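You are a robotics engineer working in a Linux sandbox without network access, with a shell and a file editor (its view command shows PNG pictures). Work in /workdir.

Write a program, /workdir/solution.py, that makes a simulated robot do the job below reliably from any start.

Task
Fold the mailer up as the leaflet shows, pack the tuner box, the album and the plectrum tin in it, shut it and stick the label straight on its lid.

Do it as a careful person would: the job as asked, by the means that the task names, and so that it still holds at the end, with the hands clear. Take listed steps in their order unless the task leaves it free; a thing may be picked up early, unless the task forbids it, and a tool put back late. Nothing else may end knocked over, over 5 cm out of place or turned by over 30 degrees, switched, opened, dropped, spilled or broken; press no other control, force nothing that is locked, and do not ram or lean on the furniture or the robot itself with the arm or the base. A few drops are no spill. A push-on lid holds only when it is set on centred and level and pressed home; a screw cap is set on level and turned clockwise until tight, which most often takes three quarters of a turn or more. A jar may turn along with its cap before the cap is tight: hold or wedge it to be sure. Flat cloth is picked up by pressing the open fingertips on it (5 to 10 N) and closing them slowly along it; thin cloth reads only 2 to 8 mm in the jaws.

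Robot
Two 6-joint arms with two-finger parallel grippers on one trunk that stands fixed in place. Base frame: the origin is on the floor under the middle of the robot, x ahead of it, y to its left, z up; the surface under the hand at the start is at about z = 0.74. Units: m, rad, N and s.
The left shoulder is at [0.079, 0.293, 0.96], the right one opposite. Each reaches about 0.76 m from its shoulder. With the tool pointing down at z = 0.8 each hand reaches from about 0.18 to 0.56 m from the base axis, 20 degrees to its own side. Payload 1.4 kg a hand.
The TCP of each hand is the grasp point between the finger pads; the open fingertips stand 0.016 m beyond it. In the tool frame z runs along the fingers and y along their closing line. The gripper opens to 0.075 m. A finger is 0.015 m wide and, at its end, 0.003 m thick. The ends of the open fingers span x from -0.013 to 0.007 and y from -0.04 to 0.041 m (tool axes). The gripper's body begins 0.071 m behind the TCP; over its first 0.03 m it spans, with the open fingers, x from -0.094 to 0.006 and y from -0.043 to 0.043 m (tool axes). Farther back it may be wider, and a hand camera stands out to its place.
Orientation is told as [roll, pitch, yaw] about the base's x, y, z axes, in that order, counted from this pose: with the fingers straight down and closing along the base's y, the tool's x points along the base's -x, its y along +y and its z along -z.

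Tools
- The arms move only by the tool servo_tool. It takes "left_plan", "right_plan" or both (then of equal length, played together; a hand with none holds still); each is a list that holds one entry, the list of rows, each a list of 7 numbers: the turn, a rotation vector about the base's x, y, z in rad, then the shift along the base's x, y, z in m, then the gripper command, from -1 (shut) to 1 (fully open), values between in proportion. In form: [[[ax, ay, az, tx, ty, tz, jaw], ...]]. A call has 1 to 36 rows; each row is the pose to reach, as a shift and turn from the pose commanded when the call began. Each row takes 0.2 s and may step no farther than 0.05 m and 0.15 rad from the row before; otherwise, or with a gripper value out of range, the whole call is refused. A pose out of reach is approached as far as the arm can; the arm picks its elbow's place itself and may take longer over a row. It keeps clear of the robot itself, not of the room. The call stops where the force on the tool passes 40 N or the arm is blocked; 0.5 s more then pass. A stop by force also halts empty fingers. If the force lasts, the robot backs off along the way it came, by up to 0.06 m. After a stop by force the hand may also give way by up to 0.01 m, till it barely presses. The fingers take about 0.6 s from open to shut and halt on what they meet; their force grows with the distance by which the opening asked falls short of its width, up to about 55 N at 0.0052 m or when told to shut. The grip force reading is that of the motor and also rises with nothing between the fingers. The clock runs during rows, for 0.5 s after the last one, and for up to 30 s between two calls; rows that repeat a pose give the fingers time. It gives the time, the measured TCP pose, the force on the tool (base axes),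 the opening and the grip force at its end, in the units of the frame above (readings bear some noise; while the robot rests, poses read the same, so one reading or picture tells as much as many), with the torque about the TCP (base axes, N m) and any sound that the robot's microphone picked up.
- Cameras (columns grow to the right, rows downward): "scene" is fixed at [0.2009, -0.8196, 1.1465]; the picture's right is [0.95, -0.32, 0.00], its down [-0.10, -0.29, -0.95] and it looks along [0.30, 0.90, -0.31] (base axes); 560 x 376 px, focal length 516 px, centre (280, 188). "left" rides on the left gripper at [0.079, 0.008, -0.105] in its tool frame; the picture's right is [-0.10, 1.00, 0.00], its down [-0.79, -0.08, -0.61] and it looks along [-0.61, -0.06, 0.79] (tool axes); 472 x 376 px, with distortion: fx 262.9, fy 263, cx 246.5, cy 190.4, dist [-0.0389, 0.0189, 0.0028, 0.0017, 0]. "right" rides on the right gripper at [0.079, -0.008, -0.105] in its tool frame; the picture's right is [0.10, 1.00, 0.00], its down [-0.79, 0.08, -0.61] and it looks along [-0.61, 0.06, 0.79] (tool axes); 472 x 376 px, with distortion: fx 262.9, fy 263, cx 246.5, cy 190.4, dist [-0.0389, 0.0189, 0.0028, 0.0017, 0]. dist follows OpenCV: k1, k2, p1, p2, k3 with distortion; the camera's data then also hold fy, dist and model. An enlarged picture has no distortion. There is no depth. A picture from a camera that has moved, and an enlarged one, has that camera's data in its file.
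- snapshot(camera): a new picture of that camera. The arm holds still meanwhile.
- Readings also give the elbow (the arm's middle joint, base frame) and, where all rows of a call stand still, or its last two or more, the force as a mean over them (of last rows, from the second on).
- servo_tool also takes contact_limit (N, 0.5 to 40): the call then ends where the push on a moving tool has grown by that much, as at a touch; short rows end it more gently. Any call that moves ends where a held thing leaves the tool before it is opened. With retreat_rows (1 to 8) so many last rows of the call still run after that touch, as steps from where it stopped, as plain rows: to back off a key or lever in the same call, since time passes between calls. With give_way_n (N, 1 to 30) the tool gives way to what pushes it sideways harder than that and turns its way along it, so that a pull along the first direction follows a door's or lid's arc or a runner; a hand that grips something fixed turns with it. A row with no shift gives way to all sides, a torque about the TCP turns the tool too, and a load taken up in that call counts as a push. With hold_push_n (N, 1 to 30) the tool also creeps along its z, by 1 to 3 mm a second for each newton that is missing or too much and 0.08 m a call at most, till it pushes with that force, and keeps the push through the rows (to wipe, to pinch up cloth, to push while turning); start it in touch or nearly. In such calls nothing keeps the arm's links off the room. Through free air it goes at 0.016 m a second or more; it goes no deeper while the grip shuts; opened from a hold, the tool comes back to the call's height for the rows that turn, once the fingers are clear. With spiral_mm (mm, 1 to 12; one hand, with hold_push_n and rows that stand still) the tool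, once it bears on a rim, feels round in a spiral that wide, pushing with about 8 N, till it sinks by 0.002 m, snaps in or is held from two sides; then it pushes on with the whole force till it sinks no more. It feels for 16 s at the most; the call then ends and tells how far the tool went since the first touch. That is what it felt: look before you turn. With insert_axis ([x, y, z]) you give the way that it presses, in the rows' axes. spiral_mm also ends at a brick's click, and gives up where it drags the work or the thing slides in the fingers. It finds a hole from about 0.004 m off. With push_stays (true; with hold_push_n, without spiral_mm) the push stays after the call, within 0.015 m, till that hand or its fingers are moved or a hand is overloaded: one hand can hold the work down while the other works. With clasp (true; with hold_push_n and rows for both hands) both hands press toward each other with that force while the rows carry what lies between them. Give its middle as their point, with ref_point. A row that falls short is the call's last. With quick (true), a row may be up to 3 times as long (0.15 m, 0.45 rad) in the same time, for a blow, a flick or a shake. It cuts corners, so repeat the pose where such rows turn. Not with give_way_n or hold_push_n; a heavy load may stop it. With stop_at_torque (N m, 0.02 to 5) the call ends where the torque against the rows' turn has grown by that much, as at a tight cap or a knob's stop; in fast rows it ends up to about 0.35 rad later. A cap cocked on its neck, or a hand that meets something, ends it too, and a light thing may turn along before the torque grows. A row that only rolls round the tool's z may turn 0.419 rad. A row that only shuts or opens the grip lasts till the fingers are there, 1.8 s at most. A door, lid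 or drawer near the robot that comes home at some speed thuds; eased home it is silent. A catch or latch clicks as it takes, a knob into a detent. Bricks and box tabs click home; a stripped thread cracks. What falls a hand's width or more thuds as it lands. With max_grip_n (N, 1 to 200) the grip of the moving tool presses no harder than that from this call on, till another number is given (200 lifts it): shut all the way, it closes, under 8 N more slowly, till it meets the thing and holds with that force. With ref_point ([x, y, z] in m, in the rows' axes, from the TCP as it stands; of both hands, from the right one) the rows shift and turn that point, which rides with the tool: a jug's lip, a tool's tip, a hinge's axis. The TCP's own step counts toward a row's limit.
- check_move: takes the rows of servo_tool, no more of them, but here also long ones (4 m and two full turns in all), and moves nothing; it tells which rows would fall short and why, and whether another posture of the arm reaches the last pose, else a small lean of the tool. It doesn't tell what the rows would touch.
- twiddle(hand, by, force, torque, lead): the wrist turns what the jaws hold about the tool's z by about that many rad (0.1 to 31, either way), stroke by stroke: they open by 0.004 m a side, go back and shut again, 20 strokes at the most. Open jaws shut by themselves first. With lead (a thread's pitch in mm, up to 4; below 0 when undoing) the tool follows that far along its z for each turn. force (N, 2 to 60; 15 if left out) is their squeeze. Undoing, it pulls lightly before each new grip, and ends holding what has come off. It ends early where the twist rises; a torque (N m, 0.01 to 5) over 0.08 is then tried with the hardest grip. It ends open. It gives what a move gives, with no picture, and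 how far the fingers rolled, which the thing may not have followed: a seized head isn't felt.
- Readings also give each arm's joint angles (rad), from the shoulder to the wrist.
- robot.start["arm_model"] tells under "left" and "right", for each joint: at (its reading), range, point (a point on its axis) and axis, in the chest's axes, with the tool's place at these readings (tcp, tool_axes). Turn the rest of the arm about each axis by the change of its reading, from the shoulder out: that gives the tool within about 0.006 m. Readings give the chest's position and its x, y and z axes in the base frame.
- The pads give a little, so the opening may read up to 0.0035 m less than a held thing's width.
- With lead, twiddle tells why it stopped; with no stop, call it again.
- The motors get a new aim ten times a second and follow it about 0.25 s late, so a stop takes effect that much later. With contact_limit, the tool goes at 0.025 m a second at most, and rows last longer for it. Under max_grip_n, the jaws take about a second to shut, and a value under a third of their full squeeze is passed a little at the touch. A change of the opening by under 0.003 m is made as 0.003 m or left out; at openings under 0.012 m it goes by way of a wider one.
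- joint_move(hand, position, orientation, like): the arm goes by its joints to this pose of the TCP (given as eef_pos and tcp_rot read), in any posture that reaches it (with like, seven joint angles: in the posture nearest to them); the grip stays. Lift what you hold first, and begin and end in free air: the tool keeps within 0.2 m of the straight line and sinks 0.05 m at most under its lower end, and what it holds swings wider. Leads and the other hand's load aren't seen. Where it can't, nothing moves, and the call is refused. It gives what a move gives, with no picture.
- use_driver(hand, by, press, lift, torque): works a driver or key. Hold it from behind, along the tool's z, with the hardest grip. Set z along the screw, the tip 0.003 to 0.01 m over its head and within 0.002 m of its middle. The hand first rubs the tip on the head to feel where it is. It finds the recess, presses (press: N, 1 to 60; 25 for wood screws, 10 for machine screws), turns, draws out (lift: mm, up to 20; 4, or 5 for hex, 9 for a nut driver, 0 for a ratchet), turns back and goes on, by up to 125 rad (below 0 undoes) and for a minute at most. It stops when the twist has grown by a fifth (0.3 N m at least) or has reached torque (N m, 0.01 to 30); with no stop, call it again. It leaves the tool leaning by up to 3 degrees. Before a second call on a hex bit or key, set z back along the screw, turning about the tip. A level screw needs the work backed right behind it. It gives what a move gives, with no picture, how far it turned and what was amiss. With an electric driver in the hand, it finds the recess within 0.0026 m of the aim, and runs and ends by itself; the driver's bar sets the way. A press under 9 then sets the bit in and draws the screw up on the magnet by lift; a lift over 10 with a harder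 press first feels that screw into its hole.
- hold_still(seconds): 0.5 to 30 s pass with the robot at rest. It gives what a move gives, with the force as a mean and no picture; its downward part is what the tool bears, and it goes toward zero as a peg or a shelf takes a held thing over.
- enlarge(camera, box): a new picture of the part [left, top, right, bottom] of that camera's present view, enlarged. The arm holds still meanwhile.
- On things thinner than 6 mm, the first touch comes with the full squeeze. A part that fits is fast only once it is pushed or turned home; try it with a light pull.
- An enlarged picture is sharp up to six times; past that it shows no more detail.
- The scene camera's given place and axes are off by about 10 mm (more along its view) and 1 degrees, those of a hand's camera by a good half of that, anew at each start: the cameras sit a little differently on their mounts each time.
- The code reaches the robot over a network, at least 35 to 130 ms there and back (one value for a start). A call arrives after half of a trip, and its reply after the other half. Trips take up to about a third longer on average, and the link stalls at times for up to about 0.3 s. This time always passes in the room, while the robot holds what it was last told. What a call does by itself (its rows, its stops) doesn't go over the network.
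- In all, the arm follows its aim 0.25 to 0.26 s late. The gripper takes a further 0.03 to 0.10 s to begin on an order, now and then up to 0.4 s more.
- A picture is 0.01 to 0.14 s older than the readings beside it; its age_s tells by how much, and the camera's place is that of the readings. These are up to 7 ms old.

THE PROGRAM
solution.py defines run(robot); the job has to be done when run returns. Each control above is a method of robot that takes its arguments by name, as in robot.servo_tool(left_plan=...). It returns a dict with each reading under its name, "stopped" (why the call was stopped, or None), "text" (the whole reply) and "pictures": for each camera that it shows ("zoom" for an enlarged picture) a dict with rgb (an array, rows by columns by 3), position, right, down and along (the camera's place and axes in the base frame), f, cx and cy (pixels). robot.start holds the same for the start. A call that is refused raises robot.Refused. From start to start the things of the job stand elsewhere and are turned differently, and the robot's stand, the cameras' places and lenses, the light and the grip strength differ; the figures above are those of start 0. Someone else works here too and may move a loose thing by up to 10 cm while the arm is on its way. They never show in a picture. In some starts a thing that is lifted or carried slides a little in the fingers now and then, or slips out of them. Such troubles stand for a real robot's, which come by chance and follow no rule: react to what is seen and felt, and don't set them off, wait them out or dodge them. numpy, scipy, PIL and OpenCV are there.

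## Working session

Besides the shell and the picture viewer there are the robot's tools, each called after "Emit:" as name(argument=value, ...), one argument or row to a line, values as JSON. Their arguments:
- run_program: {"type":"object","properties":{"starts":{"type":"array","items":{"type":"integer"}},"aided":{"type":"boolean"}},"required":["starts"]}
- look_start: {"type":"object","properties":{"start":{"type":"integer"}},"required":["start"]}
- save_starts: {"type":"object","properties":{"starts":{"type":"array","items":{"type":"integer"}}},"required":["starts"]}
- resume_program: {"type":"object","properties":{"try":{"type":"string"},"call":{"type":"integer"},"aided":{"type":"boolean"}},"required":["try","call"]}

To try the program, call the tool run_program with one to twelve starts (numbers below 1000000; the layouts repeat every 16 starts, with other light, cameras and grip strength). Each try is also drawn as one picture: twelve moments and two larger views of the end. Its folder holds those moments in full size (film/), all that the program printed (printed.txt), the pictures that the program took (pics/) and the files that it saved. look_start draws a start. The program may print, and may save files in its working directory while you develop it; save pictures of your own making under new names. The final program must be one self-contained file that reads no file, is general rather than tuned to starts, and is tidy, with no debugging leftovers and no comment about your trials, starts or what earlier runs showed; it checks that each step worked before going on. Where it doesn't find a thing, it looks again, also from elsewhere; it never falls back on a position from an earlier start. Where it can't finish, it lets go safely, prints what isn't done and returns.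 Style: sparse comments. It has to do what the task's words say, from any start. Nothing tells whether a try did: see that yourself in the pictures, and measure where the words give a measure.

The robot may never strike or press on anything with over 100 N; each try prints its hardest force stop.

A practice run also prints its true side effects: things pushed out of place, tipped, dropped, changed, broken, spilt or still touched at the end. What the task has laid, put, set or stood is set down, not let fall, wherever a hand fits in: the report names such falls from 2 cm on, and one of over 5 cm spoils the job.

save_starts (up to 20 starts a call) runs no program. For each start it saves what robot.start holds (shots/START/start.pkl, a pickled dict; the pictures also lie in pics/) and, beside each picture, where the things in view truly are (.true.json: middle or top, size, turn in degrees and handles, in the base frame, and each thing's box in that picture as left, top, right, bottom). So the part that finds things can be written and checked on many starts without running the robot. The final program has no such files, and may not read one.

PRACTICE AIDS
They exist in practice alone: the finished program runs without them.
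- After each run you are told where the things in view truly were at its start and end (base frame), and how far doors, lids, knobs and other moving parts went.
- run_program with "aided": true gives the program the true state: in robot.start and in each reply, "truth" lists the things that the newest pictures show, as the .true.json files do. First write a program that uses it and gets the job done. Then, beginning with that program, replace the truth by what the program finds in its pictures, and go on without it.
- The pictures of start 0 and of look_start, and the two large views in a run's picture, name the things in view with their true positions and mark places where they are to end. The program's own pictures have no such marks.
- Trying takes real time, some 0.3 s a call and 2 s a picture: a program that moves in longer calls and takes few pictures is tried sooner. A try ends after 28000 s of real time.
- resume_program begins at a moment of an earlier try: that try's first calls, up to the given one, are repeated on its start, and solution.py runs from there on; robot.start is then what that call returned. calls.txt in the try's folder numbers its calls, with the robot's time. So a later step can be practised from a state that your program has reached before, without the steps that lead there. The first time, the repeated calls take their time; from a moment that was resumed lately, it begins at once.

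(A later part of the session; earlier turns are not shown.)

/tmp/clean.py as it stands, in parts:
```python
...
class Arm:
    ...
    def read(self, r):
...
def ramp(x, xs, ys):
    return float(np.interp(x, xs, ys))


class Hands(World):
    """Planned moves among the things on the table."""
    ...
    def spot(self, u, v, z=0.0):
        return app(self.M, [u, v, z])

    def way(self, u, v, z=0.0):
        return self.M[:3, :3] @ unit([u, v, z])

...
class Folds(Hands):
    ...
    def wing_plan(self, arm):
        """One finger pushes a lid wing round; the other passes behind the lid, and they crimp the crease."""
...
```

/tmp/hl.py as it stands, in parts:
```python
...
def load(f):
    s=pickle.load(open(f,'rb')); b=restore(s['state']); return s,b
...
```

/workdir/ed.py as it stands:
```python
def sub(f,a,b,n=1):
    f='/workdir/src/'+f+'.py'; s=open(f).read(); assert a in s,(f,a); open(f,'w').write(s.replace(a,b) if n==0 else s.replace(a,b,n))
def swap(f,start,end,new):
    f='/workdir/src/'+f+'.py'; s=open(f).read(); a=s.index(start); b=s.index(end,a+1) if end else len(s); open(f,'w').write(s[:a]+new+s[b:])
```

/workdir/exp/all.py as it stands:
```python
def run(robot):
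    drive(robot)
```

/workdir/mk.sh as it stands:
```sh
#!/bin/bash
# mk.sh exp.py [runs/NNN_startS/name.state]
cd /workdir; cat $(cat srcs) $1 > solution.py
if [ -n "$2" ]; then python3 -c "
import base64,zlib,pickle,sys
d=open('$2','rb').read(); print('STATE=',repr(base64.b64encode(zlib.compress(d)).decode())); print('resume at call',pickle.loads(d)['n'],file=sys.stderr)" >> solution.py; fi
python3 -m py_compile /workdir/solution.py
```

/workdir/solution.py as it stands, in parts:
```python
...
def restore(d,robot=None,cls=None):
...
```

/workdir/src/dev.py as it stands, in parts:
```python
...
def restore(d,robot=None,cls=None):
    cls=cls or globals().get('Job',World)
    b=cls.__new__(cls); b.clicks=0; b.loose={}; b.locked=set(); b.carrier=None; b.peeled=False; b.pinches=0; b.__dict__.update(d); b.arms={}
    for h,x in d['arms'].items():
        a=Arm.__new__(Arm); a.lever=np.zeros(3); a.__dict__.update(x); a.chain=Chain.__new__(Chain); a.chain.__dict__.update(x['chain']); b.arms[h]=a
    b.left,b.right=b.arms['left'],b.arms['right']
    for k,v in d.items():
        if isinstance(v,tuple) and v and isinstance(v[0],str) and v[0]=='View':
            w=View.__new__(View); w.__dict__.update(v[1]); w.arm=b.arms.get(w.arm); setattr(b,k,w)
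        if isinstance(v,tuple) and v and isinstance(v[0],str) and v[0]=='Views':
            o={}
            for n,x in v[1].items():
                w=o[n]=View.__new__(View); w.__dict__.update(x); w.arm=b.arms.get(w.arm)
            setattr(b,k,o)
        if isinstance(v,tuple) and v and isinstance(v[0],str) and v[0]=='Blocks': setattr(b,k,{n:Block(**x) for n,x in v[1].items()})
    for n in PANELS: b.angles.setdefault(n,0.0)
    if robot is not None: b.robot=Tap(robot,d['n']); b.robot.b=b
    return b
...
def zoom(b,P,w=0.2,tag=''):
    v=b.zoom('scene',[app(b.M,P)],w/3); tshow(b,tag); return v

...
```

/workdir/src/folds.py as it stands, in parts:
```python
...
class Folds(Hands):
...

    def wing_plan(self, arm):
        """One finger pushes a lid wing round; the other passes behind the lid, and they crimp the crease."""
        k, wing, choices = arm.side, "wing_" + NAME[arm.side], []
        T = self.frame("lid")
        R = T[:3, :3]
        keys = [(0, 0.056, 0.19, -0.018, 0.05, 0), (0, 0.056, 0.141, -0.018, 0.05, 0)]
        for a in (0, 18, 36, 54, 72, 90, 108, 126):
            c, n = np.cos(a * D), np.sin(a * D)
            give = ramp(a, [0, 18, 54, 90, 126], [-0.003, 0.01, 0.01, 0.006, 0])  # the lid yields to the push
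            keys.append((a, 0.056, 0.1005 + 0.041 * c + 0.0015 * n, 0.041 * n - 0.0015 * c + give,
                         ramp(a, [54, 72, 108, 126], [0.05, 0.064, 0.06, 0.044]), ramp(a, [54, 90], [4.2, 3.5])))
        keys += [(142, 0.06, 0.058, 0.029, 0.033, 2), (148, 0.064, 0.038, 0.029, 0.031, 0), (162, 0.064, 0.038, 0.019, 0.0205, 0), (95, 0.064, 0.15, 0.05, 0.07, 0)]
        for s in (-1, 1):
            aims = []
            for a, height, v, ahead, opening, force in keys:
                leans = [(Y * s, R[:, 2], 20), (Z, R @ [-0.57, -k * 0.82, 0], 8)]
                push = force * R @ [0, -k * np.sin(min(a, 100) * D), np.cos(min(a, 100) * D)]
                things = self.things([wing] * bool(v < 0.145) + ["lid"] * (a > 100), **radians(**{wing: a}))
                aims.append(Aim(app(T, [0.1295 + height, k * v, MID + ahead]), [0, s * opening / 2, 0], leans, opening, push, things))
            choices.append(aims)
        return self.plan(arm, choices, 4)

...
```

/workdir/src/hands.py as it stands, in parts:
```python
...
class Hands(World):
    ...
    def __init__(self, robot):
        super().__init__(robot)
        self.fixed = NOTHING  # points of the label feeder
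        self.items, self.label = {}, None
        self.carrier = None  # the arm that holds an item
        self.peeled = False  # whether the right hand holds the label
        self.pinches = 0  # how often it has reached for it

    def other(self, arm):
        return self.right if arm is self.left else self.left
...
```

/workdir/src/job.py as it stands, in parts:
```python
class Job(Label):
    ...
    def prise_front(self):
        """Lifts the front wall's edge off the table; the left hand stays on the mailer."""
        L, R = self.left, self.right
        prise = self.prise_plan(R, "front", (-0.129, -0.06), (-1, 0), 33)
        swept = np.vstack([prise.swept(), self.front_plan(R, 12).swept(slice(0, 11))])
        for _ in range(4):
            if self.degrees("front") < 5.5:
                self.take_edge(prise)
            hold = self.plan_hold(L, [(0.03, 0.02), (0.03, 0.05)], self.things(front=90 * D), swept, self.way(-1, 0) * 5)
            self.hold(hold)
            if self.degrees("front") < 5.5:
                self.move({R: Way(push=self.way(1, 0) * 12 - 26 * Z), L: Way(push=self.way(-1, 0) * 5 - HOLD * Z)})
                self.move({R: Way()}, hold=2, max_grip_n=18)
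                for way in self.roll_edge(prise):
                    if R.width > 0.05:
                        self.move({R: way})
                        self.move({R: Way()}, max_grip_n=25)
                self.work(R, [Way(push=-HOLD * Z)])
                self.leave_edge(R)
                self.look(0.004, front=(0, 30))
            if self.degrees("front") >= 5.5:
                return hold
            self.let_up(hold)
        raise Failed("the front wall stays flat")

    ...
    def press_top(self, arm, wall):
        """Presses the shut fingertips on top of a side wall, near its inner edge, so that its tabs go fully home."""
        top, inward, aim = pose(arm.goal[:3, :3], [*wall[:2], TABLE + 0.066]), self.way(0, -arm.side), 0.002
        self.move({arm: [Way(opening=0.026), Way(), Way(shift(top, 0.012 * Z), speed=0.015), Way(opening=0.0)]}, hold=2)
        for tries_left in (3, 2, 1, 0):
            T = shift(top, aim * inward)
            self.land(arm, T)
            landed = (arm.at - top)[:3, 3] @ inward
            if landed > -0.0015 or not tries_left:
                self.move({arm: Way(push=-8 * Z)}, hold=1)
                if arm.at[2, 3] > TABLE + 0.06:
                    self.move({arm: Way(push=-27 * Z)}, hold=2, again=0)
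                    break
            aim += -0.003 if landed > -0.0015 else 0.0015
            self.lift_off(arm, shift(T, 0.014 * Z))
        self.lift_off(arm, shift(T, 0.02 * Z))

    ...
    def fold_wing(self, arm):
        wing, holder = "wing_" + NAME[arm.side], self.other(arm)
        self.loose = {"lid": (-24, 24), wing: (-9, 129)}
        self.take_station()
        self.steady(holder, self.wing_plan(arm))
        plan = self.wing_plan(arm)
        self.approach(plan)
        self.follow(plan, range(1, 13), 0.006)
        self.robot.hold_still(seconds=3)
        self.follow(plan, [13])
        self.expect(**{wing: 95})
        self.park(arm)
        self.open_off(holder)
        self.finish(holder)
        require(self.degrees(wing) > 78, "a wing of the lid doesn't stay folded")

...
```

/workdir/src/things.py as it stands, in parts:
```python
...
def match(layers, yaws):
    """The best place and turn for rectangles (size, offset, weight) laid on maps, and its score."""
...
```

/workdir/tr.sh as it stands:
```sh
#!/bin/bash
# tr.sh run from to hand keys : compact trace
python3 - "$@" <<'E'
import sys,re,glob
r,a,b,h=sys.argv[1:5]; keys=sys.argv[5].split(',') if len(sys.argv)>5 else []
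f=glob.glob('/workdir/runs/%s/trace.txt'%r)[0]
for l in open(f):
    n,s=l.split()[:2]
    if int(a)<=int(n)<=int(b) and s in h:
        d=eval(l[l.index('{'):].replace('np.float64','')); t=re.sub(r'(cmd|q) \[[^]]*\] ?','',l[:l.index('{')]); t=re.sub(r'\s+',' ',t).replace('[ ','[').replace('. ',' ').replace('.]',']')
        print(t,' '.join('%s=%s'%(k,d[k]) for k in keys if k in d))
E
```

```bash
cd /workdir; cat /tmp/pt2.py | head -30; ./tr.sh 101_start128 519 540 r none | cut -c1-150; python3 - <<'E'
import re,glob,numpy as np
ends={'128':(90,84.5),'129':(92.5,92.5),'133':(91.8,92.2),'134':(91.5,92.5),'135':(91.7,92.1),'137':(89.1,92.2),'138':(92,92.4),'139':(92.2,92.4),'141':(92.1,92),'143':(91.5,90.8)}
for f in sorted(glob.glob('/workdir/runs/101_*/trace.txt')):
    R=[]
    for l in open(f):
        m=re.match(r'(\d+) ([lr]) goal \[([^]]*)\] at \[([^]]*)\] cmd \[[^]]*\] push \[([^]]*)\] F \[([^]]*)\] w ([\d.]+)',l)
        if m: R.append((int(m[1]),m[2],*[np.array(m[k].split(),float) for k in (3,4,5,6)],float(m[7])))
    for i,r in enumerate(R):
        if abs(r[4][2]+27)<0.5 and 55<r[2][2]<75:
            S=[x for x in R[max(0,i-40):i+1] if x[1]==r[1]]
            wall=[x for x in S if 0.005<x[6]<0.014 and x[3][2]<55][-1]
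            s=f.split('start')[1][:3]
            print(s,r[1],'wall',wall[3],'w',wall[6],'land',S[-3][3],'8N',S[-2][3],'27N',r[3],'F',r[5],'end',ends[s][r[1]=='r'])
E
```

```text
import sys,re,glob
out=[]
for d in sorted(sum([glob.glob('/workdir/runs/%s_start*'%r) for r in sys.argv[1:]],[])):
    try: L=list(open(d+'/trace.txt'))
    except: continue
    R=[]
    for l in L:
        g=lambda k:[float(x) for x in re.search(k+r' \[([^]]*)\]',l).group(1).split()]
        R.append(dict(n=int(l.split()[0]),h=l.split()[1],goal=g('goal'),at=g('at'),push=g('push'),F=g('F'),t=eval(l[l.index('{'):].replace('np.float64',''))))
    for i,r in enumerate(R):
        if r['push'][2]<=-24.9 and abs(abs(r['at'][1])-102)<15 and r['at'][2]>40 and abs(r['push'][0])<1:
            h=r['h'];k=1 if h=='l' else -1
            j=i
            while j>0 and not(R[j]['h']==h and abs(R[j]['goal'][2]-78)<0.2): j-=1
            wall=k*R[j]['goal'][1]
            b=[x for x in R[j:i] if x['h']==h and abs(x['goal'][2]-62)<0.3]
            if not b: continue
            b=b[-1]; a=R[i+1]; c=R[i+2]
            out.append((k*b['at'][1]-wall,'%s %s %d wall %.1f land %+.1f press %+.1f z %.1f %.1f %.1f top %s -> %s lift Fz %.0f'%(d[-12:],h,r['n'],wall,k*b['at'][1]-wall,k*r['at'][1]-wall,b['at'][2],r['at'][2],a['at'][2],b['t'].get('top_'+h),c['t'].get('top_'+h),c['F'][2])))
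for _,s in sorted(out): print(s)
519 r goal [-8 -91.8 24.7] at [-14.2 -91.4 20.2] push [0 0 -2] F [-2.2 -1.6 1.6] w 0.0324  
520 r goal [-7.9 -95.3 22 ] at [-13.5 -94.7 20.2] push [0 0 0] F [-1.1 -0.5 1.9] w 0.0249  
521 r goal [-7.9 -103.1 20 ] at [-12.5 -102.2 20.1] push [0 0 0] F [0.9 3.9 7.3] w 0.0084  
522 r goal [-7.9 -103.1 20 ] at [-12.4 -102.3 20.1] push [0 0 0] F [1.1 4.1 7.7] w 0.0084  
523 r goal [-7.9 -103.1 20 ] at [-12.4 -102.4 20 ] push [0 0 0] F [-0.8 3.8 6.3] w 0.009  
524 r goal [-8 -103.1 14 ] at [-11.5 -100.7 19.5] push [0 0 -10] F [-3.9 -0.9 20.2] w 0.009  
525 r goal [-8 -103.1 14 ] at [-12.4 -102.4 17.9] push [0 0 0] F [-3.6 -0.1 9.6] w 0.009  
526 r goal [-12.4 -102.4 17.9] at [-16.4 -105.6 12.6] push [0 0 0] F [1.5 2.2 -0.5] w 0.0201  
527 r goal [-19.9 -102.1 78 ] at [-20.6 -107.2 75.1] push [0 0 0] F [0.3 -0.3 -1.1] w 0.0  
528 r goal [-19.9 -100.1 75 ] at [-20.1 -105.4 70.5] push [0 0 0] F [-0.7 -0.5 0.3] w 0.0  
529 r goal [-19.9 -100.1 75 ] at [-18.9 -97.8 72.9] push [0 0 0] F [-0.5 -0.6 -0.9] w 0.0  
530 r goal [-19.9 -100.1 75 ] at [-15.3 -102.8 76.4] push [0 0 0] F [-0 0.4 -1.4] w 0.0  
531 r goal [-19.9 -100.1 75 ] at [-18.6 -104.8 74.9] push [0 0 0] F [-1.5 -2 0 ] w 0.0  
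532 r goal [-19.9 -100.1 62 ] at [-18.8 -103.5 67.8] push [0 0 0] F [-0.3 -1.2 15.4] w 0.0  
533 r goal [-18.8 -103.5 67.8] at [-17.5 -103.7 69.3] push [0 0 -8] F [0.1 0.3 11.1] w 0.0  
534 r goal [-18.8 -103.5 67.8] at [-19.1 -105.2 66.8] push [0 0 -27] F [1 1 28] w 0.0  
535 r goal [-18.8 -103.5 67.8] at [-18.3 -104.8 67.8] push [0 0 0] F [-0.3 0.4 5.6] w 0.0  
536 r goal [-19.9 -100.1 86 ] at [-20.3 -102.1 81.3] push [0 0 0] F [0 0.8 -0.8] w 0.0  
540 r goal [-44.8 -241.7 380.5] at [-48.5 -246.3 380.8] push [0 0 0] F [0.9 1.1 -0.7] w 0.0  
128 l wall [-32.8 104.5   9.5] w 0.0117 land [-44.8  99.3  64.9] 8N [-43.9  98.1  66.7] 27N [-46.8  97.8  63.2] F [ 2.4  1.2 24.6] end 90
128 r wall [ -12.4 -102.4   17.9] w 0.009 land [ -18.8 -103.5   67.8] 8N [ -17.5 -103.7   69.3] 27N [ -19.1 -105.2   66.8] F [ 1.  1. 28.] end 84.5
129 l wall [-17.6 104.5  18.4] w 0.009 land [-28.4 101.   66. ] 8N [-27.5  99.6  67.4] 27N [-30.3  97.8  63.8] F [ 1.3 -0.5 23.1] end 92.5
129 r wall [ -14.7 -106.    19.9] w 0.0093 land [ -23.9 -104.8   66.7] 8N [ -23.  -104.4   67.8] 27N [ -24.5 -106.    65.5] F [ 0.3  1.6 25.5] end 92.5
133 l wall [-20.6 105.3  15.4] w 0.009 land [-32.8 105.1  66.3] 8N [-31.9 104.5  67.4] 27N [-34.2 106.1  65. ] F [ 2.4 -1.8 24.7] end 91.8
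133 r wall [  -9.8 -106.5   25. ] w 0.0092 land [ -20.4 -103.9   66.8] 8N [ -20.4 -102.1   68.1] 27N [ -22.3 -102.4   65.2] F [-0.3 -0.5 25.6] end 92.2
134 l wall [-17.4 103.8  12.3] w 0.0129 land [-28.   97.8  64.4] 8N [-26.9  97.1  65.9] 27N [-29.8  98.7  63.1] F [ 1.6  0.1 27.4] end 91.5
134 r wall [ -12.7 -106.7   15.2] w 0.0091 land [ -21.5 -106.6   66.5] 8N [ -20.8 -105.7   67.8] 27N [ -22.7 -107.9   64.9] F [ 0.4  1.1 27.8] end 92.5
135 l wall [-17.4 103.4   8.8] w 0.0088 land [-31.1 102.   66.2] 8N [-30.7 101.   67.8] 27N [-32.8 103.   65.9] F [ 2.5 -1.5 27.5] end 91.7
135 r wall [ -16.6 -107.7   14.2] w 0.0092 land [ -26.  -104.3   66.6] 8N [ -25.3 -102.8   68.2] 27N [ -27.7 -103.    64.6] F [ 1.6  1.4 25.4] end 92.1
137 l wall [-16.  105.   14.8] w 0.0092 land [-27.3 104.8  66.6] 8N [-26.1 105.   67.8] 27N [-28.  106.9  65.3] F [ 1.7 -1.6 23.7] end 89.1
137 r wall [ -15.6 -106.4   17.7] w 0.0094 land [ -23.7 -102.7   66.9] 8N [ -23.4 -101.3   68.4] 27N [ -25.4 -101.7   65.9] F [ 1.1  0.6 24.2] end 92.2
138 l wall [-12.8 105.9  16.5] w 0.009 land [-24.7 103.2  65.7] 8N [-23.6 101.7  67.5] 27N [-25.  100.3  65.7] F [ 2.9 -0.8 23.5] end 92
138 r wall [ -11.1 -105.9   22.5] w 0.0135 land [-19.4 -99.8  65.7] 8N [-18.4 -98.9  67. ] 27N [-21.1 -99.9  63.8] F [ 0.6  0.4 24.6] end 92.4
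139 l wall [-12.9 104.   16. ] w 0.0098 land [-21.8 100.3  67.4] 8N [-21.   99.9  68.8] 27N [-23.6 100.2  65.9] F [ 3.2  0.1 25.2] end 92.2
139 r wall [ -13.9 -108.4   18.4] w 0.0108 land [ -23.7 -105.6   67.3] 8N [ -23.7 -105.2   68.7] 27N [ -23.6 -105.7   68.5] F [ 2.5  1.6 26.9] end 92.4
141 l wall [-16.8 103.9  13.6] w 0.0113 land [-27.5  99.4  64.6] 8N [-26.5  98.8  66.1] 27N [-29.4  98.6  62.4] F [ 2.  -0.2 23.1] end 92.1
141 r wall [ -15.8 -102.3   17. ] w 0.0091 land [-26.9 -99.7  65.7] 8N [-26.8 -97.6  67.4] 27N [-28.7 -98.1  63.9] F [ 1.1  0.7 24.5] end 92
143 l wall [-17.5 104.6  17. ] w 0.0091 land [-29.5 104.1  66.7] 8N [-28.6 103.5  68. ] 27N [-31.2 104.2  65.1] F [ 1.9  0.1 23.3] end 91.5
143 r wall [ -13.2 -102.    19.1] w 0.0091 land [ -22.4 -101.4   68.9] 8N [ -21.4 -100.3   70.5] 27N [ -23.9 -100.    67.9] F [-0.1  1.9 24.1] end 90.8
```

```bash
cd /workdir; python3 /tmp/pt2.py 095 097 | cut -c1-120
```

```text
/097_start80 l 452 wall 106.1 land -6.0 press -6.1 z 63.2 61.9 63.1 top 92.3 -> 93.4 lift Fz -1
/097_start80 r 510 wall 103.7 land -4.7 press -4.9 z 64.0 61.6 61.3 top 87.5 -> 93.6 lift Fz -2
/097_start87 l 455 wall 103.7 land -4.4 press -1.5 z 64.0 63.5 63.1 top 91.3 -> 93.8 lift Fz -1
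/097_start65 r 424 wall 102.2 land -3.6 press -2.7 z 68.4 67.3 66.7 top 80.8 -> 93.1 lift Fz -0
/097_start70 l 385 wall 102.2 land -3.6 press -1.8 z 63.4 61.7 61.6 top 93.7 -> 94.2 lift Fz -12
/097_start80 l 443 wall 106.1 land -2.3 press -2.5 z 66.2 64.3 65.1 top 80.4 -> 92.3 lift Fz -2
/097_start70 l 377 wall 102.2 land -1.7 press -0.4 z 67.1 65.2 65.3 top 80.5 -> 93.7 lift Fz -2
/095_start65 l 360 wall 98.8 land -1.3 press -4.0 z 65.9 65.8 64.5 top 80.6 -> 93.7 lift Fz -2
/095_start67 l 391 wall 104.3 land -1.2 press -4.2 z 64.7 62.1 63.6 top 80.1 -> 93.9 lift Fz -1
/095_start69 r 446 wall 101.4 land -1.1 press -3.6 z 66.1 64.3 64.4 top 80.2 -> 93.7 lift Fz -1
097_start107 r 520 wall 103.8 land -1.0 press -0.6 z 67.0 67.2 65.6 top 79.9 -> 93.6 lift Fz -2
/097_start95 r 525 wall 102.1 land -0.9 press -2.9 z 67.4 67.8 66.3 top 79.7 -> 93.9 lift Fz -1
/095_start59 l 471 wall 94.4 land -0.7 press +0.4 z 65.8 63.8 63.8 top 80.7 -> 93.6 lift Fz -2
/097_start65 l 367 wall 103.8 land -0.5 press -2.4 z 65.7 65.8 64.6 top 80.6 -> 93.0 lift Fz -1
/097_start87 r 502 wall 105.0 land -0.5 press -3.2 z 66.7 67.0 65.9 top 79.4 -> 92.1 lift Fz -1
/095_start65 r 417 wall 97.7 land -0.4 press +0.5 z 69.0 67.9 67.0 top 80.1 -> 93.0 lift Fz -2
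/097_start80 r 501 wall 103.7 land -0.4 press -0.8 z 64.6 64.6 64.0 top 80.1 -> 87.5 lift Fz -1
/095_start67 r 436 wall 95.1 land -0.3 press -1.4 z 65.5 63.6 64.7 top 84.3 -> 93.5 lift Fz -2
097_start109 r 595 wall 102.0 land -0.1 press -0.3 z 65.7 64.2 65.4 top 84.3 -> 92.6 lift Fz -2
/095_start66 r 398 wall 98.7 land +0.0 press +0.6 z 65.8 65.0 63.4 top 80.6 -> 93.2 lift Fz -2
/095_start77 l 435 wall 101.1 land +0.0 press -0.8 z 65.0 62.4 63.4 top 80.6 -> 93.8 lift Fz -1
/097_start87 l 446 wall 103.7 land +0.6 press +3.2 z 66.6 65.7 65.7 top 80.6 -> 91.2 lift Fz -1
/097_start95 l 471 wall 103.9 land +0.6 press +0.7 z 67.2 66.0 65.9 top 80.2 -> 93.7 lift Fz -1
/095_start79 r 439 wall 99.3 land +0.7 press -2.4 z 67.9 68.7 66.9 top 80.0 -> 93.6 lift Fz -0
/095_start69 l 406 wall 101.1 land +0.9 press +2.8 z 66.2 64.8 64.8 top 80.0 -> 93.0 lift Fz -1
/095_start68 r 563 wall 93.1 land +1.0 press -2.6 z 65.8 65.1 65.2 top 81.7 -> 93.5 lift Fz -1
/095_start79 l 400 wall 91.7 land +1.3 press +1.8 z 64.8 63.0 63.0 top 81.1 -> 93.7 lift Fz -1
/095_start78 r 398 wall 99.8 land +1.5 press -0.3 z 68.0 67.6 67.0 top 79.8 -> 93.8 lift Fz -1
/095_start71 l 401 wall 96.7 land +1.6 press +3.2 z 66.4 65.1 64.8 top 79.7 -> 93.1 lift Fz -1
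/095_start66 l 358 wall 99.4 land +1.7 press +0.1 z 66.2 66.9 64.9 top 80.5 -> 93.7 lift Fz -1
/095_start56 l 385 wall 94.6 land +1.7 press +4.0 z 65.5 64.6 63.4 top 81.3 -> 93.8 lift Fz -1
/095_start78 l 360 wall 96.7 land +1.7 press +4.5 z 65.5 63.8 63.8 top 79.9 -> 93.6 lift Fz -2
/095_start56 r 445 wall 95.6 land +2.0 press +2.5 z 65.0 65.2 64.1 top 86.2 -> 93.6 lift Fz -2
/095_start70 l 371 wall 95.9 land +2.1 press +1.7 z 67.0 67.5 65.5 top 81.2 -> 93.8 lift Fz -1
/095_start77 r 476 wall 100.8 land +2.3 press +0.7 z 67.7 68.1 66.7 top 79.5 -> 93.6 lift Fz -1
/095_start59 r 512 wall 96.5 land +2.9 press +3.3 z 66.9 67.1 65.3 top 80.2 -> 93.8 lift Fz -0
097_start109 l 524 wall 103.2 land +3.3 press +2.3 z 66.0 64.5 65.4 top 81.2 -> 87.1 lift Fz -2
097_start107 l 440 wall 100.8 land +3.8 press +5.8 z 64.3 63.7 63.9 top 79.2 -> 79.2 lift Fz -1
```

```bash
cd /workdir; python3 - <<'E'
exec(open('/workdir/ed.py').read())
sub('folds',"def wing_plan(self, arm):","def wing_plan(self, arm, extra=0.0):")
sub('folds','''"""One finger pushes a lid wing round; the other passes behind the lid, and they crimp the crease."""''',
 '''"""One finger pushes a lid wing round, extra farther out; the other passes behind the lid, and they crimp the crease."""''')
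sub('folds',"""            keys.append((a, 0.056, 0.1005 + 0.041 * c + 0.0015 * n, 0.041 * n - 0.0015 * c + give,
                         ramp(a, [54, 72, 108, 126], [0.05, 0.064, 0.06, 0.044]), ramp(a, [54, 90], [4.2, 3.5])))""",
"""            more = ramp(a, [0, 36, 90, 126], [0, extra, extra, 0])
            keys.append((a, 0.056, 0.1005 + (0.041 + more / 2) * c + 0.0015 * n, 0.041 * n - 0.0015 * c + give + more,
                         ramp(a, [54, 72, 108, 126], [0.05, 0.064, 0.06, 0.044]) + 0.8 * max(more, 0), ramp(a, [54, 90], [4.2, 3.5])))""")
sub('job',"        plan = self.wing_plan(arm)\n","        plan = self.wing_plan(arm, (0, 0.007, 0.013, -0.006)[self.failures])\n")
sub('job',"""        for _ in range(4):
            try:
                if trouble:""","""        for self.failures in range(4):
            try:
                if trouble:""")
sub('job',"self.way(0, -arm.side), 0.002\n","self.way(0, -arm.side), 0.0025\n")
sub('job',"if landed > -0.0015 or not tries_left:","if landed > 0 or not tries_left:")
sub('job',"aim += -0.003 if landed > -0.0015 else 0.0015","aim += -0.003 if landed > 0 else 0.001")
sub('hands',"        self.pinches = 0  # how often it has reached for it\n","        self.pinches = 0  # how often it has reached for it\n        self.failures = 0  # how often the present step has failed\n")
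sub('dev',"b.pinches=0;","b.pinches=0; b.failures=0;")
E
cat >> src/dev.py <<'E'
_follow=Hands.follow
def _split_follow(b,plan,keys,*a,**k):
    if keys==range(1,13) and b.failures>=2:
        for i in keys:
            _follow(b,plan,[i],*a,**k)
            if 4<=i<=9: b.zoom('scene',[b.spot(0.04,-0.05,0.12)],0.12)
        return True
    return _follow(b,plan,keys,*a,**k)
Hands.follow=_split_follow
E
cat src/base.py src/world.py
```

```text
import re

import numpy as np
import cv2
from scipy.spatial.transform import Rotation as Rot
from scipy.optimize import least_squares

X, Y, Z = np.eye(3)
DOWN = np.diag([-1.0, 1.0, -1.0])
D = np.pi / 180


def rv(v):
    return cv2.Rodrigues(np.asarray(v, float))[0]


def logr(R):
    return Rot.from_matrix(R).as_rotvec()


def unit(v):
    v = np.asarray(v, float)
    return v / np.linalg.norm(v)


def pose(R, p):
    T = np.eye(4)
    T[:3, :3], T[:3, 3] = R, p
    return T


def inv(T):
    return pose(T[:3, :3].T, -T[:3, :3].T @ T[:3, 3])


def app(T, P):
    return np.asarray(P, float) @ T[:3, :3].T + T[:3, 3]


def turn(axis, point, angle):
    R = rv(np.asarray(axis, float) * angle)
    return pose(R, np.asarray(point, float) - R @ point)


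class Chain:
    """Forward and inverse kinematics of one arm."""

    def __init__(self, model, chest):
        self.idx = [i for i, a in enumerate(model["axis"]) if np.linalg.norm(a) > 0.5]
        self.axis = [unit(model["axis"][i]) for i in self.idx]
        self.point = [np.array(model["point"][i]) + chest for i in self.idx]
        self.q0 = np.array(model["at"])[self.idx]
        self.lo, self.hi = np.array(model["range"])[self.idx].T
        U, _, V = np.linalg.svd(np.array(model["tool_axes"]).T)
        self.T0 = pose(U @ V, np.array(model["tcp"]) + chest)

    def fk(self, q, jac=False):
        T, axes, points = np.eye(4), [], []
        for a, p, d in zip(self.axis, self.point, q - self.q0):
            axes.append(T[:3, :3] @ a)
            points.append(app(T, p))
            T = T @ turn(a, p, d)
        T = T @ self.T0
        if not jac:
            return T
        axes, points = np.array(axes), np.array(points)
        return T, np.vstack([np.cross(axes, T[:3, 3] - points).T, axes.T]), points

    def batch(self, Q):
        """Turns, tip places, joint points and joint axes for many postures."""
        R, t, points, axes = np.eye(3)[None], np.zeros((len(Q), 3)), [], []
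        for a, p, d in zip(self.axis, self.point, (Q - self.q0).T[..., None, None]):
            K = np.array([[0, -a[2], a[1]], [a[2], 0, -a[0]], [-a[1], a[0], 0]])
            points.append(R @ p + t)
            R = R @ (np.eye(3) + np.sin(d) * K + (1 - np.cos(d)) * (K @ K))
            axes.append(R @ a)
            t = points[-1] - R @ p
        return R @ self.T0[:3, :3], R @ self.T0[:3, 3] + t, np.stack(points, 1), np.stack(axes, 1)

    def ik(self, T, q=None, margin=0.03):
        q = (self.q0 if q is None else q).copy()
        w = np.array([1, 1, 1, 0.2, 0.2, 0.2])
        for _ in range(60):
            F, J, _ = self.fk(q, True)
            e = w * np.r_[T[:3, 3] - F[:3, 3], logr(T[:3, :3] @ F[:3, :3].T)]
            if np.linalg.norm(e) < 2e-5:
                break
            J = J * w[:, None]
            dq = np.linalg.solve(J.T @ J + (1e-5 + 0.02 * np.linalg.norm(e)) * np.eye(6), J.T @ e)
            q = np.clip(q + dq / max(1, np.abs(dq).max() / 0.4), self.lo + margin, self.hi - margin)
        return q, np.linalg.norm(e)


class Failed(Exception):
    """A step could not be done."""


def require(condition, trouble):
    if not condition:
        raise Failed(trouble)


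STAND = np.array(slab(-0.12, 0.15, -0.42, 0.42, 0.835) + slab(-0.12, 0.15, -0.42, 0.42, 0.895))


class World(Body):
    """The robot with its cameras and what it knows of the mailer."""

    def __init__(self, robot):
        super().__init__(robot)
        self.M = None  # the mailer's floor on the table
        self.angles = dict.fromkeys(PANELS, 0.0)
        self.locked = set()  # the hinges that can no longer move
        self.loose = {}  # the ranges of the hinges that the present step may move
        self.scene_fix = np.zeros(6)
        self.lenses = {c: self.view_of(c, pic) for c, pic in robot.start["pictures"].items()}

    def picture(self, camera, box=None):
        r = self.robot.snapshot(camera=camera) if box is None else self.robot.enlarge(camera=camera, box=box)
        return self.view_of(camera, next(iter(r["pictures"].values())))

    def view_of(self, camera, pic):
        view = View(pic)
        view.arm = self.arms.get(camera)
        view.nominal = view.T
        if view.arm:
            view.on_hand, view.width = inv(view.arm.reported) @ view.T, view.arm.width
            view.q = view.arm.q - view.arm.zero
        self.place_view(view)
        return view

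    def place_view(self, view):
        arm = view.arm
        view.T = arm.chain.fk(view.q + arm.zero) @ nudge(view.on_hand, arm.mount) if arm else nudge(view.nominal, self.scene_fix)
        view.blocked[:] = 0
        for a in self.arms.values():
            hand, links = a.solids()
            block(view, hand[:-2] if a is arm else hand + links, 5)
        if not arm:
            block(view, [STAND])

    def zoom(self, camera, points, margin=0.02):
        """An enlarged picture that takes in these points; None if the camera faces elsewhere."""
        full, arm = self.lenses[camera], self.arms.get(camera)
        Q = app(inv(arm.at @ nudge(full.on_hand, arm.mount) if arm else nudge(full.nominal, self.scene_fix)), np.array(points))
        px = full.project(Q)
        shown = (Q[:, 2] > 0.03) & np.all((px > 0) & (px < full.size), 1)
        if shown.mean() < 0.25:
            return None
        px = px[shown]
        half = np.ptp(px, axis=0) / 2 + margin / Q[shown, 2].mean() * full.f[0]
        half = min(max(np.max(half / full.size), 0.085), 0.5) * full.size
        mid = np.clip((px.max(0) + px.min(0)) / 2, half, full.size - half)
        return self.picture(camera, None if half[0] > 0.45 * full.size[0] else [int(v) for v in (*(mid - half), *(mid + half))])

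    def views(self, points, margin=0.03):
        return [v for v in (self.zoom(c, points, margin) for c in self.lenses) if v]

    def look(self, step=0.008, **ranges):
        """Brings the mailer's place and angles up to date; ranges are those of the hinges that may have moved."""
        reach = [self.corners(**{n: r[k] * D for n, r in ranges.items()}) for k in (0, 1)]
        fit = Fit(self.views(np.vstack(reach + [self.corners()])), self.M, self.angles, self.locked).run(ranges, step)
        if fit.share < 0.5:
            wide = Fit([self.picture(c) for c in self.lenses], self.M, self.angles, self.locked)
            wide.search_round()
            fit = max(fit, wide.run(ranges), key=lambda f: f.share)
        self.M, self.angles = fit.M, fit.angles
        return fit

    def corners(self, **angles):
        return np.vstack([app(T, P) for T, P in zip(frames(self.M, {**self.angles, **angles}), OUTLINES)])

    def calibrate(self, sights):
        """Joint zero errors of both arms and the blank's place, from hand pictures of the flat blank."""
        M0 = self.M

        def unpack(x):
            return nudge(M0, [x[0], x[1], x[2], 0, 0, x[3]]), {self.left: x[4:10], self.right: x[10:16]}

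        weights = []
        for view, C, cov in sights:
            tip = app(inv(C) @ inv(view.on_hand), [0, 0, -0.1])
            G = np.block([[np.eye(3), np.cross(np.eye(3), tip)], [np.zeros((3, 3)), np.eye(3)]])
            noise = G @ np.diag([0.0008] * 3 + [0.003] * 3) ** 2 @ G.T
            weights.append(np.linalg.cholesky(np.linalg.inv(cov + noise)).T)
        scale = np.r_[0.05, 0.05, 0.001, 0.2, [0.025] * 12, [0.004] * 6]

        def mount(arm, x):
            turned = x[16:19] if arm is self.left else x[19:22]
            m = arm.mount + np.r_[0, 0, 0, turned]
            m[:3] -= np.cross(turned, [0, 0, 0.13])
            return m

        def res(x):
            M, zero = unpack(x)
            e = []
            for (view, C, _), W in zip(sights, weights):
                T = view.arm.chain.fk(view.q + zero[view.arm]) @ nudge(view.on_hand, mount(view.arm, x))
                E = inv(C) @ inv(T) @ M
                e.append(W @ np.r_[E[:3, 3], logr(E[:3, :3])])
            return np.r_[np.concatenate(e), x / scale]
        r = least_squares(res, np.zeros(22), loss="soft_l1", x_scale=scale)
        self.M, zero = unpack(r.x)
        return zero, {a: mount(a, r.x) for a in zero}

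    def survey(self):
        """Finds the blank and calibrates the arms and cameras on it."""
        L, R = self.left, self.right
        self.move({a: Way(self.home(a), 0.075) for a in (L, R)})
        sights, views = [], {L: [], R: []}
        for a in (R, L):
            self.move({a: Way(tool([-0.25, -0.25 * a.side, -1], [-1, 0.35 * a.side, 0], [0.35, 0.04 * a.side, 0.93]))})
            views[a].append(self.picture(a.name))
            view = views[a][0]
            a.mount = fit_mount(views[a])
            self.place_view(view)
            C, cov, share = fit_view(view, inv(view.T) @ find_blank(view), {})
            if share > 0.4:
                sights.append((view, C, cov))
            self.move({a: Way(self.home(a))})
        require(sights, "the blank was not found")
        M = sights[0][0].T @ sights[0][1]
        self.M = pose(rv(Z * np.arctan2(M[1, 0], M[0, 0])), [*M[:2, 3], TABLE])
        for a in (R, L):
            s = a.side
            for z, x, p in (([0.1, -0.2, -1], [-1, 0.1, 0], [0.03, 0.10, 0.10]), ([0.3, -0.3, -1], [-0.1, 1, 0], [0.0, -0.03, 0.10]),
                            ([0.5, -0.6, -1], [0.4, 1, 0], [0.1, 0.02, 0.13]), ([0, -0.7, -1], [-1, 0.2, 0], [0.06, 0.03, 0.10]),
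                            ([-0.1, 0.1, -1], [-0.5, -1, 0], [0.0, 0.16, 0.11])):
                flip = [1, s, 1]
                place = app(self.M, np.multiply(p, flip))
                place[:2] = max(place[0], 0.33), s * max(s * place[1], -0.05)
                T = tool(np.multiply(z, flip), np.multiply(x, flip), place)
                if a.chain.ik(T, margin=0.08)[1] > 1e-3:
                    continue
                self.move({a: Way(T)})
                view = self.picture(a.name)
                views[a].append(view)
                C, cov, share = fit_view(view, inv(view.T) @ self.M, {})
                if share < 0.5:
                    C, cov, share = fit_view(view, inv(view.T) @ find_blank(view), {})
                if share > 0.45:
                    sights.append((view, C, cov))
            self.move({a: Way(self.home(a))})
            a.mount = fit_mount(views[a])
        zero, mount = self.calibrate(sights)
        for a in (L, R):
            a.zero, a.mount = zero[a], mount[a]
            a.read(self.reply)
            a.rest()
        self.calibrate_scene()

    def calibrate_scene(self):
        view = self.zoom("scene", self.corners(), 0.04)
        best = (0, None)
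        for C0 in (inv(view.T) @ self.M, inv(view.T) @ find_blank(view)):
            C, _, share = fit_view(view, C0, {}, sigma=(0.03, 0.03))
            best = max(best, (share, C), key=lambda b: b[0])
        if best[0] > 0.3:
            E = inv(view.nominal) @ self.M @ inv(best[1])
            self.scene_fix = np.r_[E[:3, 3], logr(E[:3, :3])]

    def home(self, a):
        return tool([0, 0, -1], [-1, 0.3 * a.side, 0], [0.33, 0.27 * a.side, 0.95])
```

```bash
cd /workdir; python3 - <<'E'
exec(open('/workdir/ed.py').read())
sub('job',"""        for self.failures in range(4):
            try:
""","""        for k in range(4):
            self.failures = k
            try:
""")
E
./mk.sh exp/all.py; cp solution.py keep_102.py; python3 - <<'E'
exec(open('/workdir/lib.py').read())
b=restore(pickle.load(open('/workdir/runs/101_start128/s16.state','rb')))
for e in (0,0.007,0.013,-0.006):
    p=b.wing_plan(b.right,e); print(np.round(p.costs).astype(int),[round(a.opening*1000) for a in p.aims])
E
```

```text
[ 1  1  1  0  0  0  0  0  0  1  4 10  9  0] [50, 50, 50, 50, 50, 50, 64, 62, 60, 44, 33, 31, 20, 70]
[ 1  1  1  0  0  0  0  0  0  1  4 10  9  0] [50, 50, 50, 53, 56, 56, 70, 68, 63, 44, 33, 31, 20, 70]
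[ 1  1  1  0  0  0  0  0  0  1  4 10  9  0] [50, 50, 50, 55, 60, 60, 74, 72, 65, 44, 33, 31, 20, 70]
[ 1  1  1  0  0  0  0  0  0  1  4 10  9  0] [50, 50, 50, 50, 50, 50, 64, 62, 60, 44, 33, 31, 20, 70]
```

Emit:
run_program(
  starts=[128,130,131,132,136,140,142,144,155,157,159,150],
  aided=false,
)

```text
start 128: the program ran to its end; ended at 1693 s after 816 calls; force stops 2, the hardest at 40 N; side effects: none; picture: runs/102_start128/film.png
truly, at the start (base frame, m): mailer middle [0.388, -0.068, 0.741], turned -99.0 degrees; tuner box middle [0.375, 0.299, 0.749], turned -35.0 degrees; mailer inside top [0.392, -0.069, 0.743], turned -99.0 degrees; album middle [0.529, 0.209, 0.748], turned -82.0 degrees; plectrum tin middle [0.264, 0.238, 0.748], turned -91.0 degrees; label middle [0.512, -0.298, 0.815], turned -105.0 degrees; mailer right front ear middle [0.272, -0.186, 0.741], turned to 0.0 degrees (shut 90.0, open 0.0); mailer front wall middle [0.292, -0.053, 0.741], turned to 0.0 degrees (shut 90.0, open 0.0); mailer left inner wall middle [0.421, 0.139, 0.742], turned to 0.0 degrees (shut 90.0, open 0.0); mailer right outer wall middle [0.366, -0.206, 0.742], turned to 0.0 degrees (shut 90.0, open 0.0); mailer left wall top middle [0.416, 0.105, 0.742], turned to 0.0 degrees (shut 90.0, open 0.0); mailer left front ear middle [0.314, 0.08, 0.742], turned to 0.0 degrees (shut 90.0, open 0.0); mailer right wall top middle [0.361, -0.241, 0.742], turned to 0.0 degrees (shut 90.0, open 0.0); mailer left outer wall middle [0.41, 0.07, 0.741], turned to 0.0 degrees (shut 90.0, open 0.0); mailer right inner wall middle [0.356, -0.275, 0.742], turned to 0.0 degrees (shut 90.0, open 0.0); mailer right back ear middle [0.463, -0.216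, 0.741], turned to 0.0 degrees (shut 90.0, open 0.0)
truly, at the end (base frame, m): label middle [0.343, -0.004, 0.804], turned -92.0 degrees; mailer left wall top middle [0.345, 0.126, 0.804], turned to 91.4 degrees (shut 90.0, open 0.0); mailer right wall top middle [0.339, -0.085, 0.804], turned to 91.8 degrees (shut 90.0, open 0.0); mailer left lid wing middle [0.345, 0.116, 0.779], turned to 92.7 degrees (shut 90.0, open 0.0); mailer left outer wall middle [0.345, 0.129, 0.773], turned to 89.6 degrees (shut 90.0, open 0.0); mailer left inner wall middle [0.345, 0.122, 0.773], turned to 88.0 degrees (shut 90.0, open 0.0); mailer right lid wing middle [0.338, -0.075, 0.779], turned to 93.2 degrees (shut 90.0, open 0.0); mailer right outer wall middle [0.338, -0.088, 0.773], turned to 89.6 degrees (shut 90.0, open 0.0); mailer right inner wall middle [0.339, -0.081, 0.773], turned to 87.6 degrees (shut 90.0, open 0.0); mailer lid middle [0.342, 0.021, 0.802], turned to 90.9 degrees (shut 90.0, open 0.0); mailer front wall middle [0.275, 0.023, 0.773], turned to 89.2 degrees (shut 90.0, open 0.0); mailer tuck flap middle [0.278, 0.023, 0.772], turned to 88.8 degrees (shut 90.0, open 0.0); mailer back wall middle [0.408, 0.018, 0.773], turned to 91.2 degrees (shut 90.0, open 0.0)
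truly, parts that move: mailer right front ear turns from 90 (shut) to 0 (open) degrees: 0 at the start, -22.4 to 152.3 on the way, 89.6 at the end; mailer front wall turns from 90 (shut) to 0 (open) degrees: 0 at the start, 0 to 145.9 on the way, 89.2 at the end; mailer left inner wall turns from 90 (shut) to 0 (open) degrees: 0 at the start, -0.1 to 109.1 on the way, 88 at the end; mailer right outer wall turns from 90 (shut) to 0 (open) degrees: 0 at the start, -0.1 to 90.5 on the way, 89.6 at the end; mailer left wall top turns from 90 (shut) to 0 (open) degrees: 0 at the start, 0 to 97.9 on the way, 91.4 at the end; mailer left front ear turns from 90 (shut) to 0 (open) degrees: 0 at the start, -22.4 to 138.7 on the way, 89.6 at the end; mailer right wall top turns from 90 (shut) to 0 (open) degrees: 0 at the start, 0 to 98.2 on the way, 91.8 at the end; mailer left outer wall turns from 90 (shut) to 0 (open) degrees: 0 at the start, 0 to 90.4 on the way, 89.6 at the end
DONE 20

start 130: the program ran to its end; ended at 755 s after 346 calls; force stops 0; side effects: ml box left front ear is still touched; picture: runs/102_start130/film.png
truly, at the start (base frame, m): mailer middle [0.378, 0.014, 0.741], turned -82.0 degrees; tuner box middle [0.567, 0.339, 0.749], turned -69.0 degrees; mailer inside top [0.382, 0.014, 0.743], turned -82.0 degrees; album middle [0.435, 0.329, 0.748], turned 64.0 degrees; plectrum tin middle [0.343, 0.34, 0.748], turned -11.0 degrees; label middle [0.543, -0.262, 0.815], turned -94.0 degrees; mailer left inner wall middle [0.349, 0.221, 0.741], turned to 0.0 degrees (shut 90.0, open 0.0); mailer left wall top middle [0.353, 0.187, 0.741], turned to 0.0 degrees (shut 90.0, open 0.0); mailer left outer wall middle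 [0.358, 0.152, 0.741], turned to 0.0 degrees (shut 90.0, open 0.0); mailer left front ear middle [0.263, 0.134, 0.741], turned to -0.0 degrees (shut 90.0, open 0.0); mailer left back ear middle [0.455, 0.161, 0.741], turned to 0.0 degrees (shut 90.0, open 0.0); mailer right inner wall middle [0.407, -0.194, 0.741], turned to 0.0 degrees (shut 90.0, open 0.0); mailer right wall top middle [0.402, -0.16, 0.741], turned to 0.0 degrees (shut 90.0, open 0.0); mailer front wall middle [0.281, 0.0, 0.741], turned to 0.0 degrees (shut 90.0, open 0.0); mailer right front ear middle [0.301, -0.133, 0.741], turned to -0.0 degrees (shut 90.0, open 0.0); mailer left lid wing middle [0.555, 0.16, 0.741], turned to 0.0 degrees (shut 90.0, open 0.0)
truly, at the end (base frame, m): mailer middle [0.352, 0.006, 0.741], turned -97.0 degrees; tuner box middle [0.567, 0.339, 0.749], turned -69.0 degrees; mailer inside top [0.356, 0.005, 0.743], turned -97.0 degrees; album middle [0.448, 0.378, 0.748], turned 10.0 degrees; plectrum tin middle [0.343, 0.34, 0.748], turned -11.0 degrees; label middle [0.543, -0.262, 0.815], turned -94.0 degrees; mailer left front ear middle [0.328, 0.118, 0.773], turned to 82.8 degrees (shut 90.0, open 0.0); mailer right front ear middle [0.301, -0.095, 0.773], turned to 86.2 degrees (shut 90.0, open 0.0); mailer left outer wall middle [0.37, 0.145, 0.742], turned to 0.1 degrees (shut 90.0, open 0.0); mailer right outer wall middle [0.334, -0.133, 0.742], turned to 0.1 degrees (shut 90.0, open 0.0); mailer right wall top middle [0.33, -0.168, 0.742], turned to 0.2 degrees (shut 90.0, open 0.0); mailer left wall top middle [0.375, 0.179, 0.742], turned to 0.0 degrees (shut 90.0, open 0.0); mailer right inner wall middle [0.325, -0.202, 0.742], turned to 0.1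 degrees (shut 90.0, open 0.0); mailer front wall middle [0.285, 0.014, 0.773], turned to 87.6 degrees (shut 90.0, open 0.0); mailer left inner wall middle [0.379, 0.213, 0.742], turned to -0.1 degrees (shut 90.0, open 0.0); mailer left back ear middle [0.448, 0.128, 0.77], turned to -13.3 degrees (shut 90.0, open 0.0)
truly, parts that move: mailer left inner wall turns from 90 (shut) to 0 (open) degrees: 0 at the start, -0.1 to 0 on the way, -0.1 at the end; mailer left wall top turns from 90 (shut) to 0 (open) degrees: 0 at the start, 0 to 0.3 on the way, 0 at the end; mailer left outer wall turns from 90 (shut) to 0 (open) degrees: 0 at the start, 0 to 2.1 on the way, 0.1 at the end; mailer left front ear turns from 90 (shut) to 0 (open) degrees: -0 at the start, -22.5 to 141.5 on the way, 82.8 at the end; mailer left back ear turns from 90 (shut) to 0 (open) degrees: 0 at the start, -27.8 to 0.5 on the way, -13.3 at the end; mailer right inner wall turns from 90 (shut) to 0 (open) degrees: 0 at the start, -0.1 to 0.2 on the way, 0.1 at the end; mailer right wall top turns from 90 (shut) to 0 (open) degrees: 0 at the start, 0 to 0.4 on the way, 0.2 at the end; mailer front wall turns from 90 (shut) to 0 (open) degrees: 0 at the start, 0 to 145.9 on the way, 87.6 at the end
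STOPPED at 5 fold the front ears in a front ear was missed

start 131: the program ran to its end; ended at 1628 s after 783 calls; force stops 0; side effects: none; picture: runs/102_start131/film.png
truly, at the start (base frame, m): mailer middle [0.364, -0.008, 0.741], turned -90.0 degrees; tuner box middle [0.432, 0.293, 0.749], turned 22.0 degrees; mailer inside top [0.368, -0.008, 0.743], turned -90.0 degrees; album middle [0.573, 0.24, 0.748], turned 86.0 degrees; plectrum tin middle [0.256, 0.31, 0.748], turned -111.0 degrees; label middle [0.484, -0.266, 0.815], turned -97.0 degrees; mailer right outer wall middle [0.362, -0.148, 0.741], turned to 0.0 degrees (shut 90.0, open 0.0); mailer right front ear middle [0.266, -0.142, 0.741], turned to -0.0 degrees (shut 90.0, open 0.0); mailer right wall top middle [0.362, -0.183, 0.741], turned to 0.0 degrees (shut 90.0, open 0.0); mailer front wall middle [0.266, -0.007, 0.741], turned to 0.0 degrees (shut 90.0, open 0.0); mailer right inner wall middle [0.362, -0.217, 0.741], turned to 0.0 degrees (shut 90.0, open 0.0); mailer right back ear middle [0.459, -0.144, 0.741], turned to 0.0 degrees (shut 90.0, open 0.0); mailer back wall middle [0.462, -0.009, 0.741], turned to -0.0 degrees (shut 90.0, open 0.0); label feeder middle [0.51, -0.269, 0.777], turned -97.0 degrees; mailer left front ear middle [0.268, 0.128, 0.741], turned to -0.0 degrees (shut 90.0, open 0.0); mailer right lid wing middle [0.559, -0.13, 0.741], turned to 0.0 degrees (shut 90.0, open 0.0)
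truly, at the end (base frame, m): label middle [0.372, -0.01, 0.804], turned -92.0 degrees; mailer left wall top middle [0.373, 0.116, 0.804], turned to 92.0 degrees (shut 90.0, open 0.0); mailer right wall top middle [0.365, -0.094, 0.804], turned to 92.2 degrees (shut 90.0, open 0.0); mailer left lid wing middle [0.373, 0.107, 0.779], turned to 92.2 degrees (shut 90.0, open 0.0); mailer left outer wall middle [0.374, 0.12, 0.773], turned to 89.6 degrees (shut 90.0, open 0.0); mailer left inner wall middle [0.373, 0.113, 0.773], turned to 87.4 degrees (shut 90.0, open 0.0); mailer right lid wing middle [0.365, -0.084, 0.779], turned to 93.2 degrees (shut 90.0, open 0.0); mailer right outer wall middle [0.365, -0.097, 0.773], turned to 89.6 degrees (shut 90.0, open 0.0); mailer right inner wall middle [0.365, -0.09, 0.773], turned to 87.1 degrees (shut 90.0, open 0.0); mailer lid middle [0.37, 0.011, 0.802], turned to 90.9 degrees (shut 90.0, open 0.0); mailer front wall middle [0.303, 0.014, 0.773], turned to 89.2 degrees (shut 90.0, open 0.0); label feeder middle [0.51, -0.269, 0.777], turned -97.0 degrees; mailer tuck flap middle [0.306, 0.014, 0.772], turned to 88.7 degrees (shut 90.0, open 0.0)
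truly, parts that move: mailer right outer wall turns from 90 (shut) to 0 (open) degrees: 0 at the start, -0.1 to 90.5 on the way, 89.6 at the end; mailer right front ear turns from 90 (shut) to 0 (open) degrees: -0 at the start, -25.5 to 153.6 on the way, 89.6 at the end; mailer right wall top turns from 90 (shut) to 0 (open) degrees: 0 at the start, 0 to 98.3 on the way, 92.2 at the end; mailer front wall turns from 90 (shut) to 0 (open) degrees: 0 at the start, 0 to 146.9 on the way, 89.2 at the end; mailer right inner wall turns from 90 (shut) to 0 (open) degrees: 0 at the start, -0.1 to 104.7 on the way, 87.1 at the end; mailer right back ear turns from 90 (shut) to 0 (open) degrees: 0 at the start, -13.1 to 157.6 on the way, 89.6 at the end; mailer back wall turns from 90 (shut) to 0 (open) degrees: -0 at the start, -0 to 147.3 on the way, 91.1 at the end; mailer left front ear turns from 90 (shut) to 0 (open) degrees: -0 at the start, -25.5 to 141.3 on the way, 89.6 at the end
DONE 20

start 132: the program ran to its end; ended at 1648 s after 802 calls; force stops 0; side effects: none; picture: runs/102_start132/film.png
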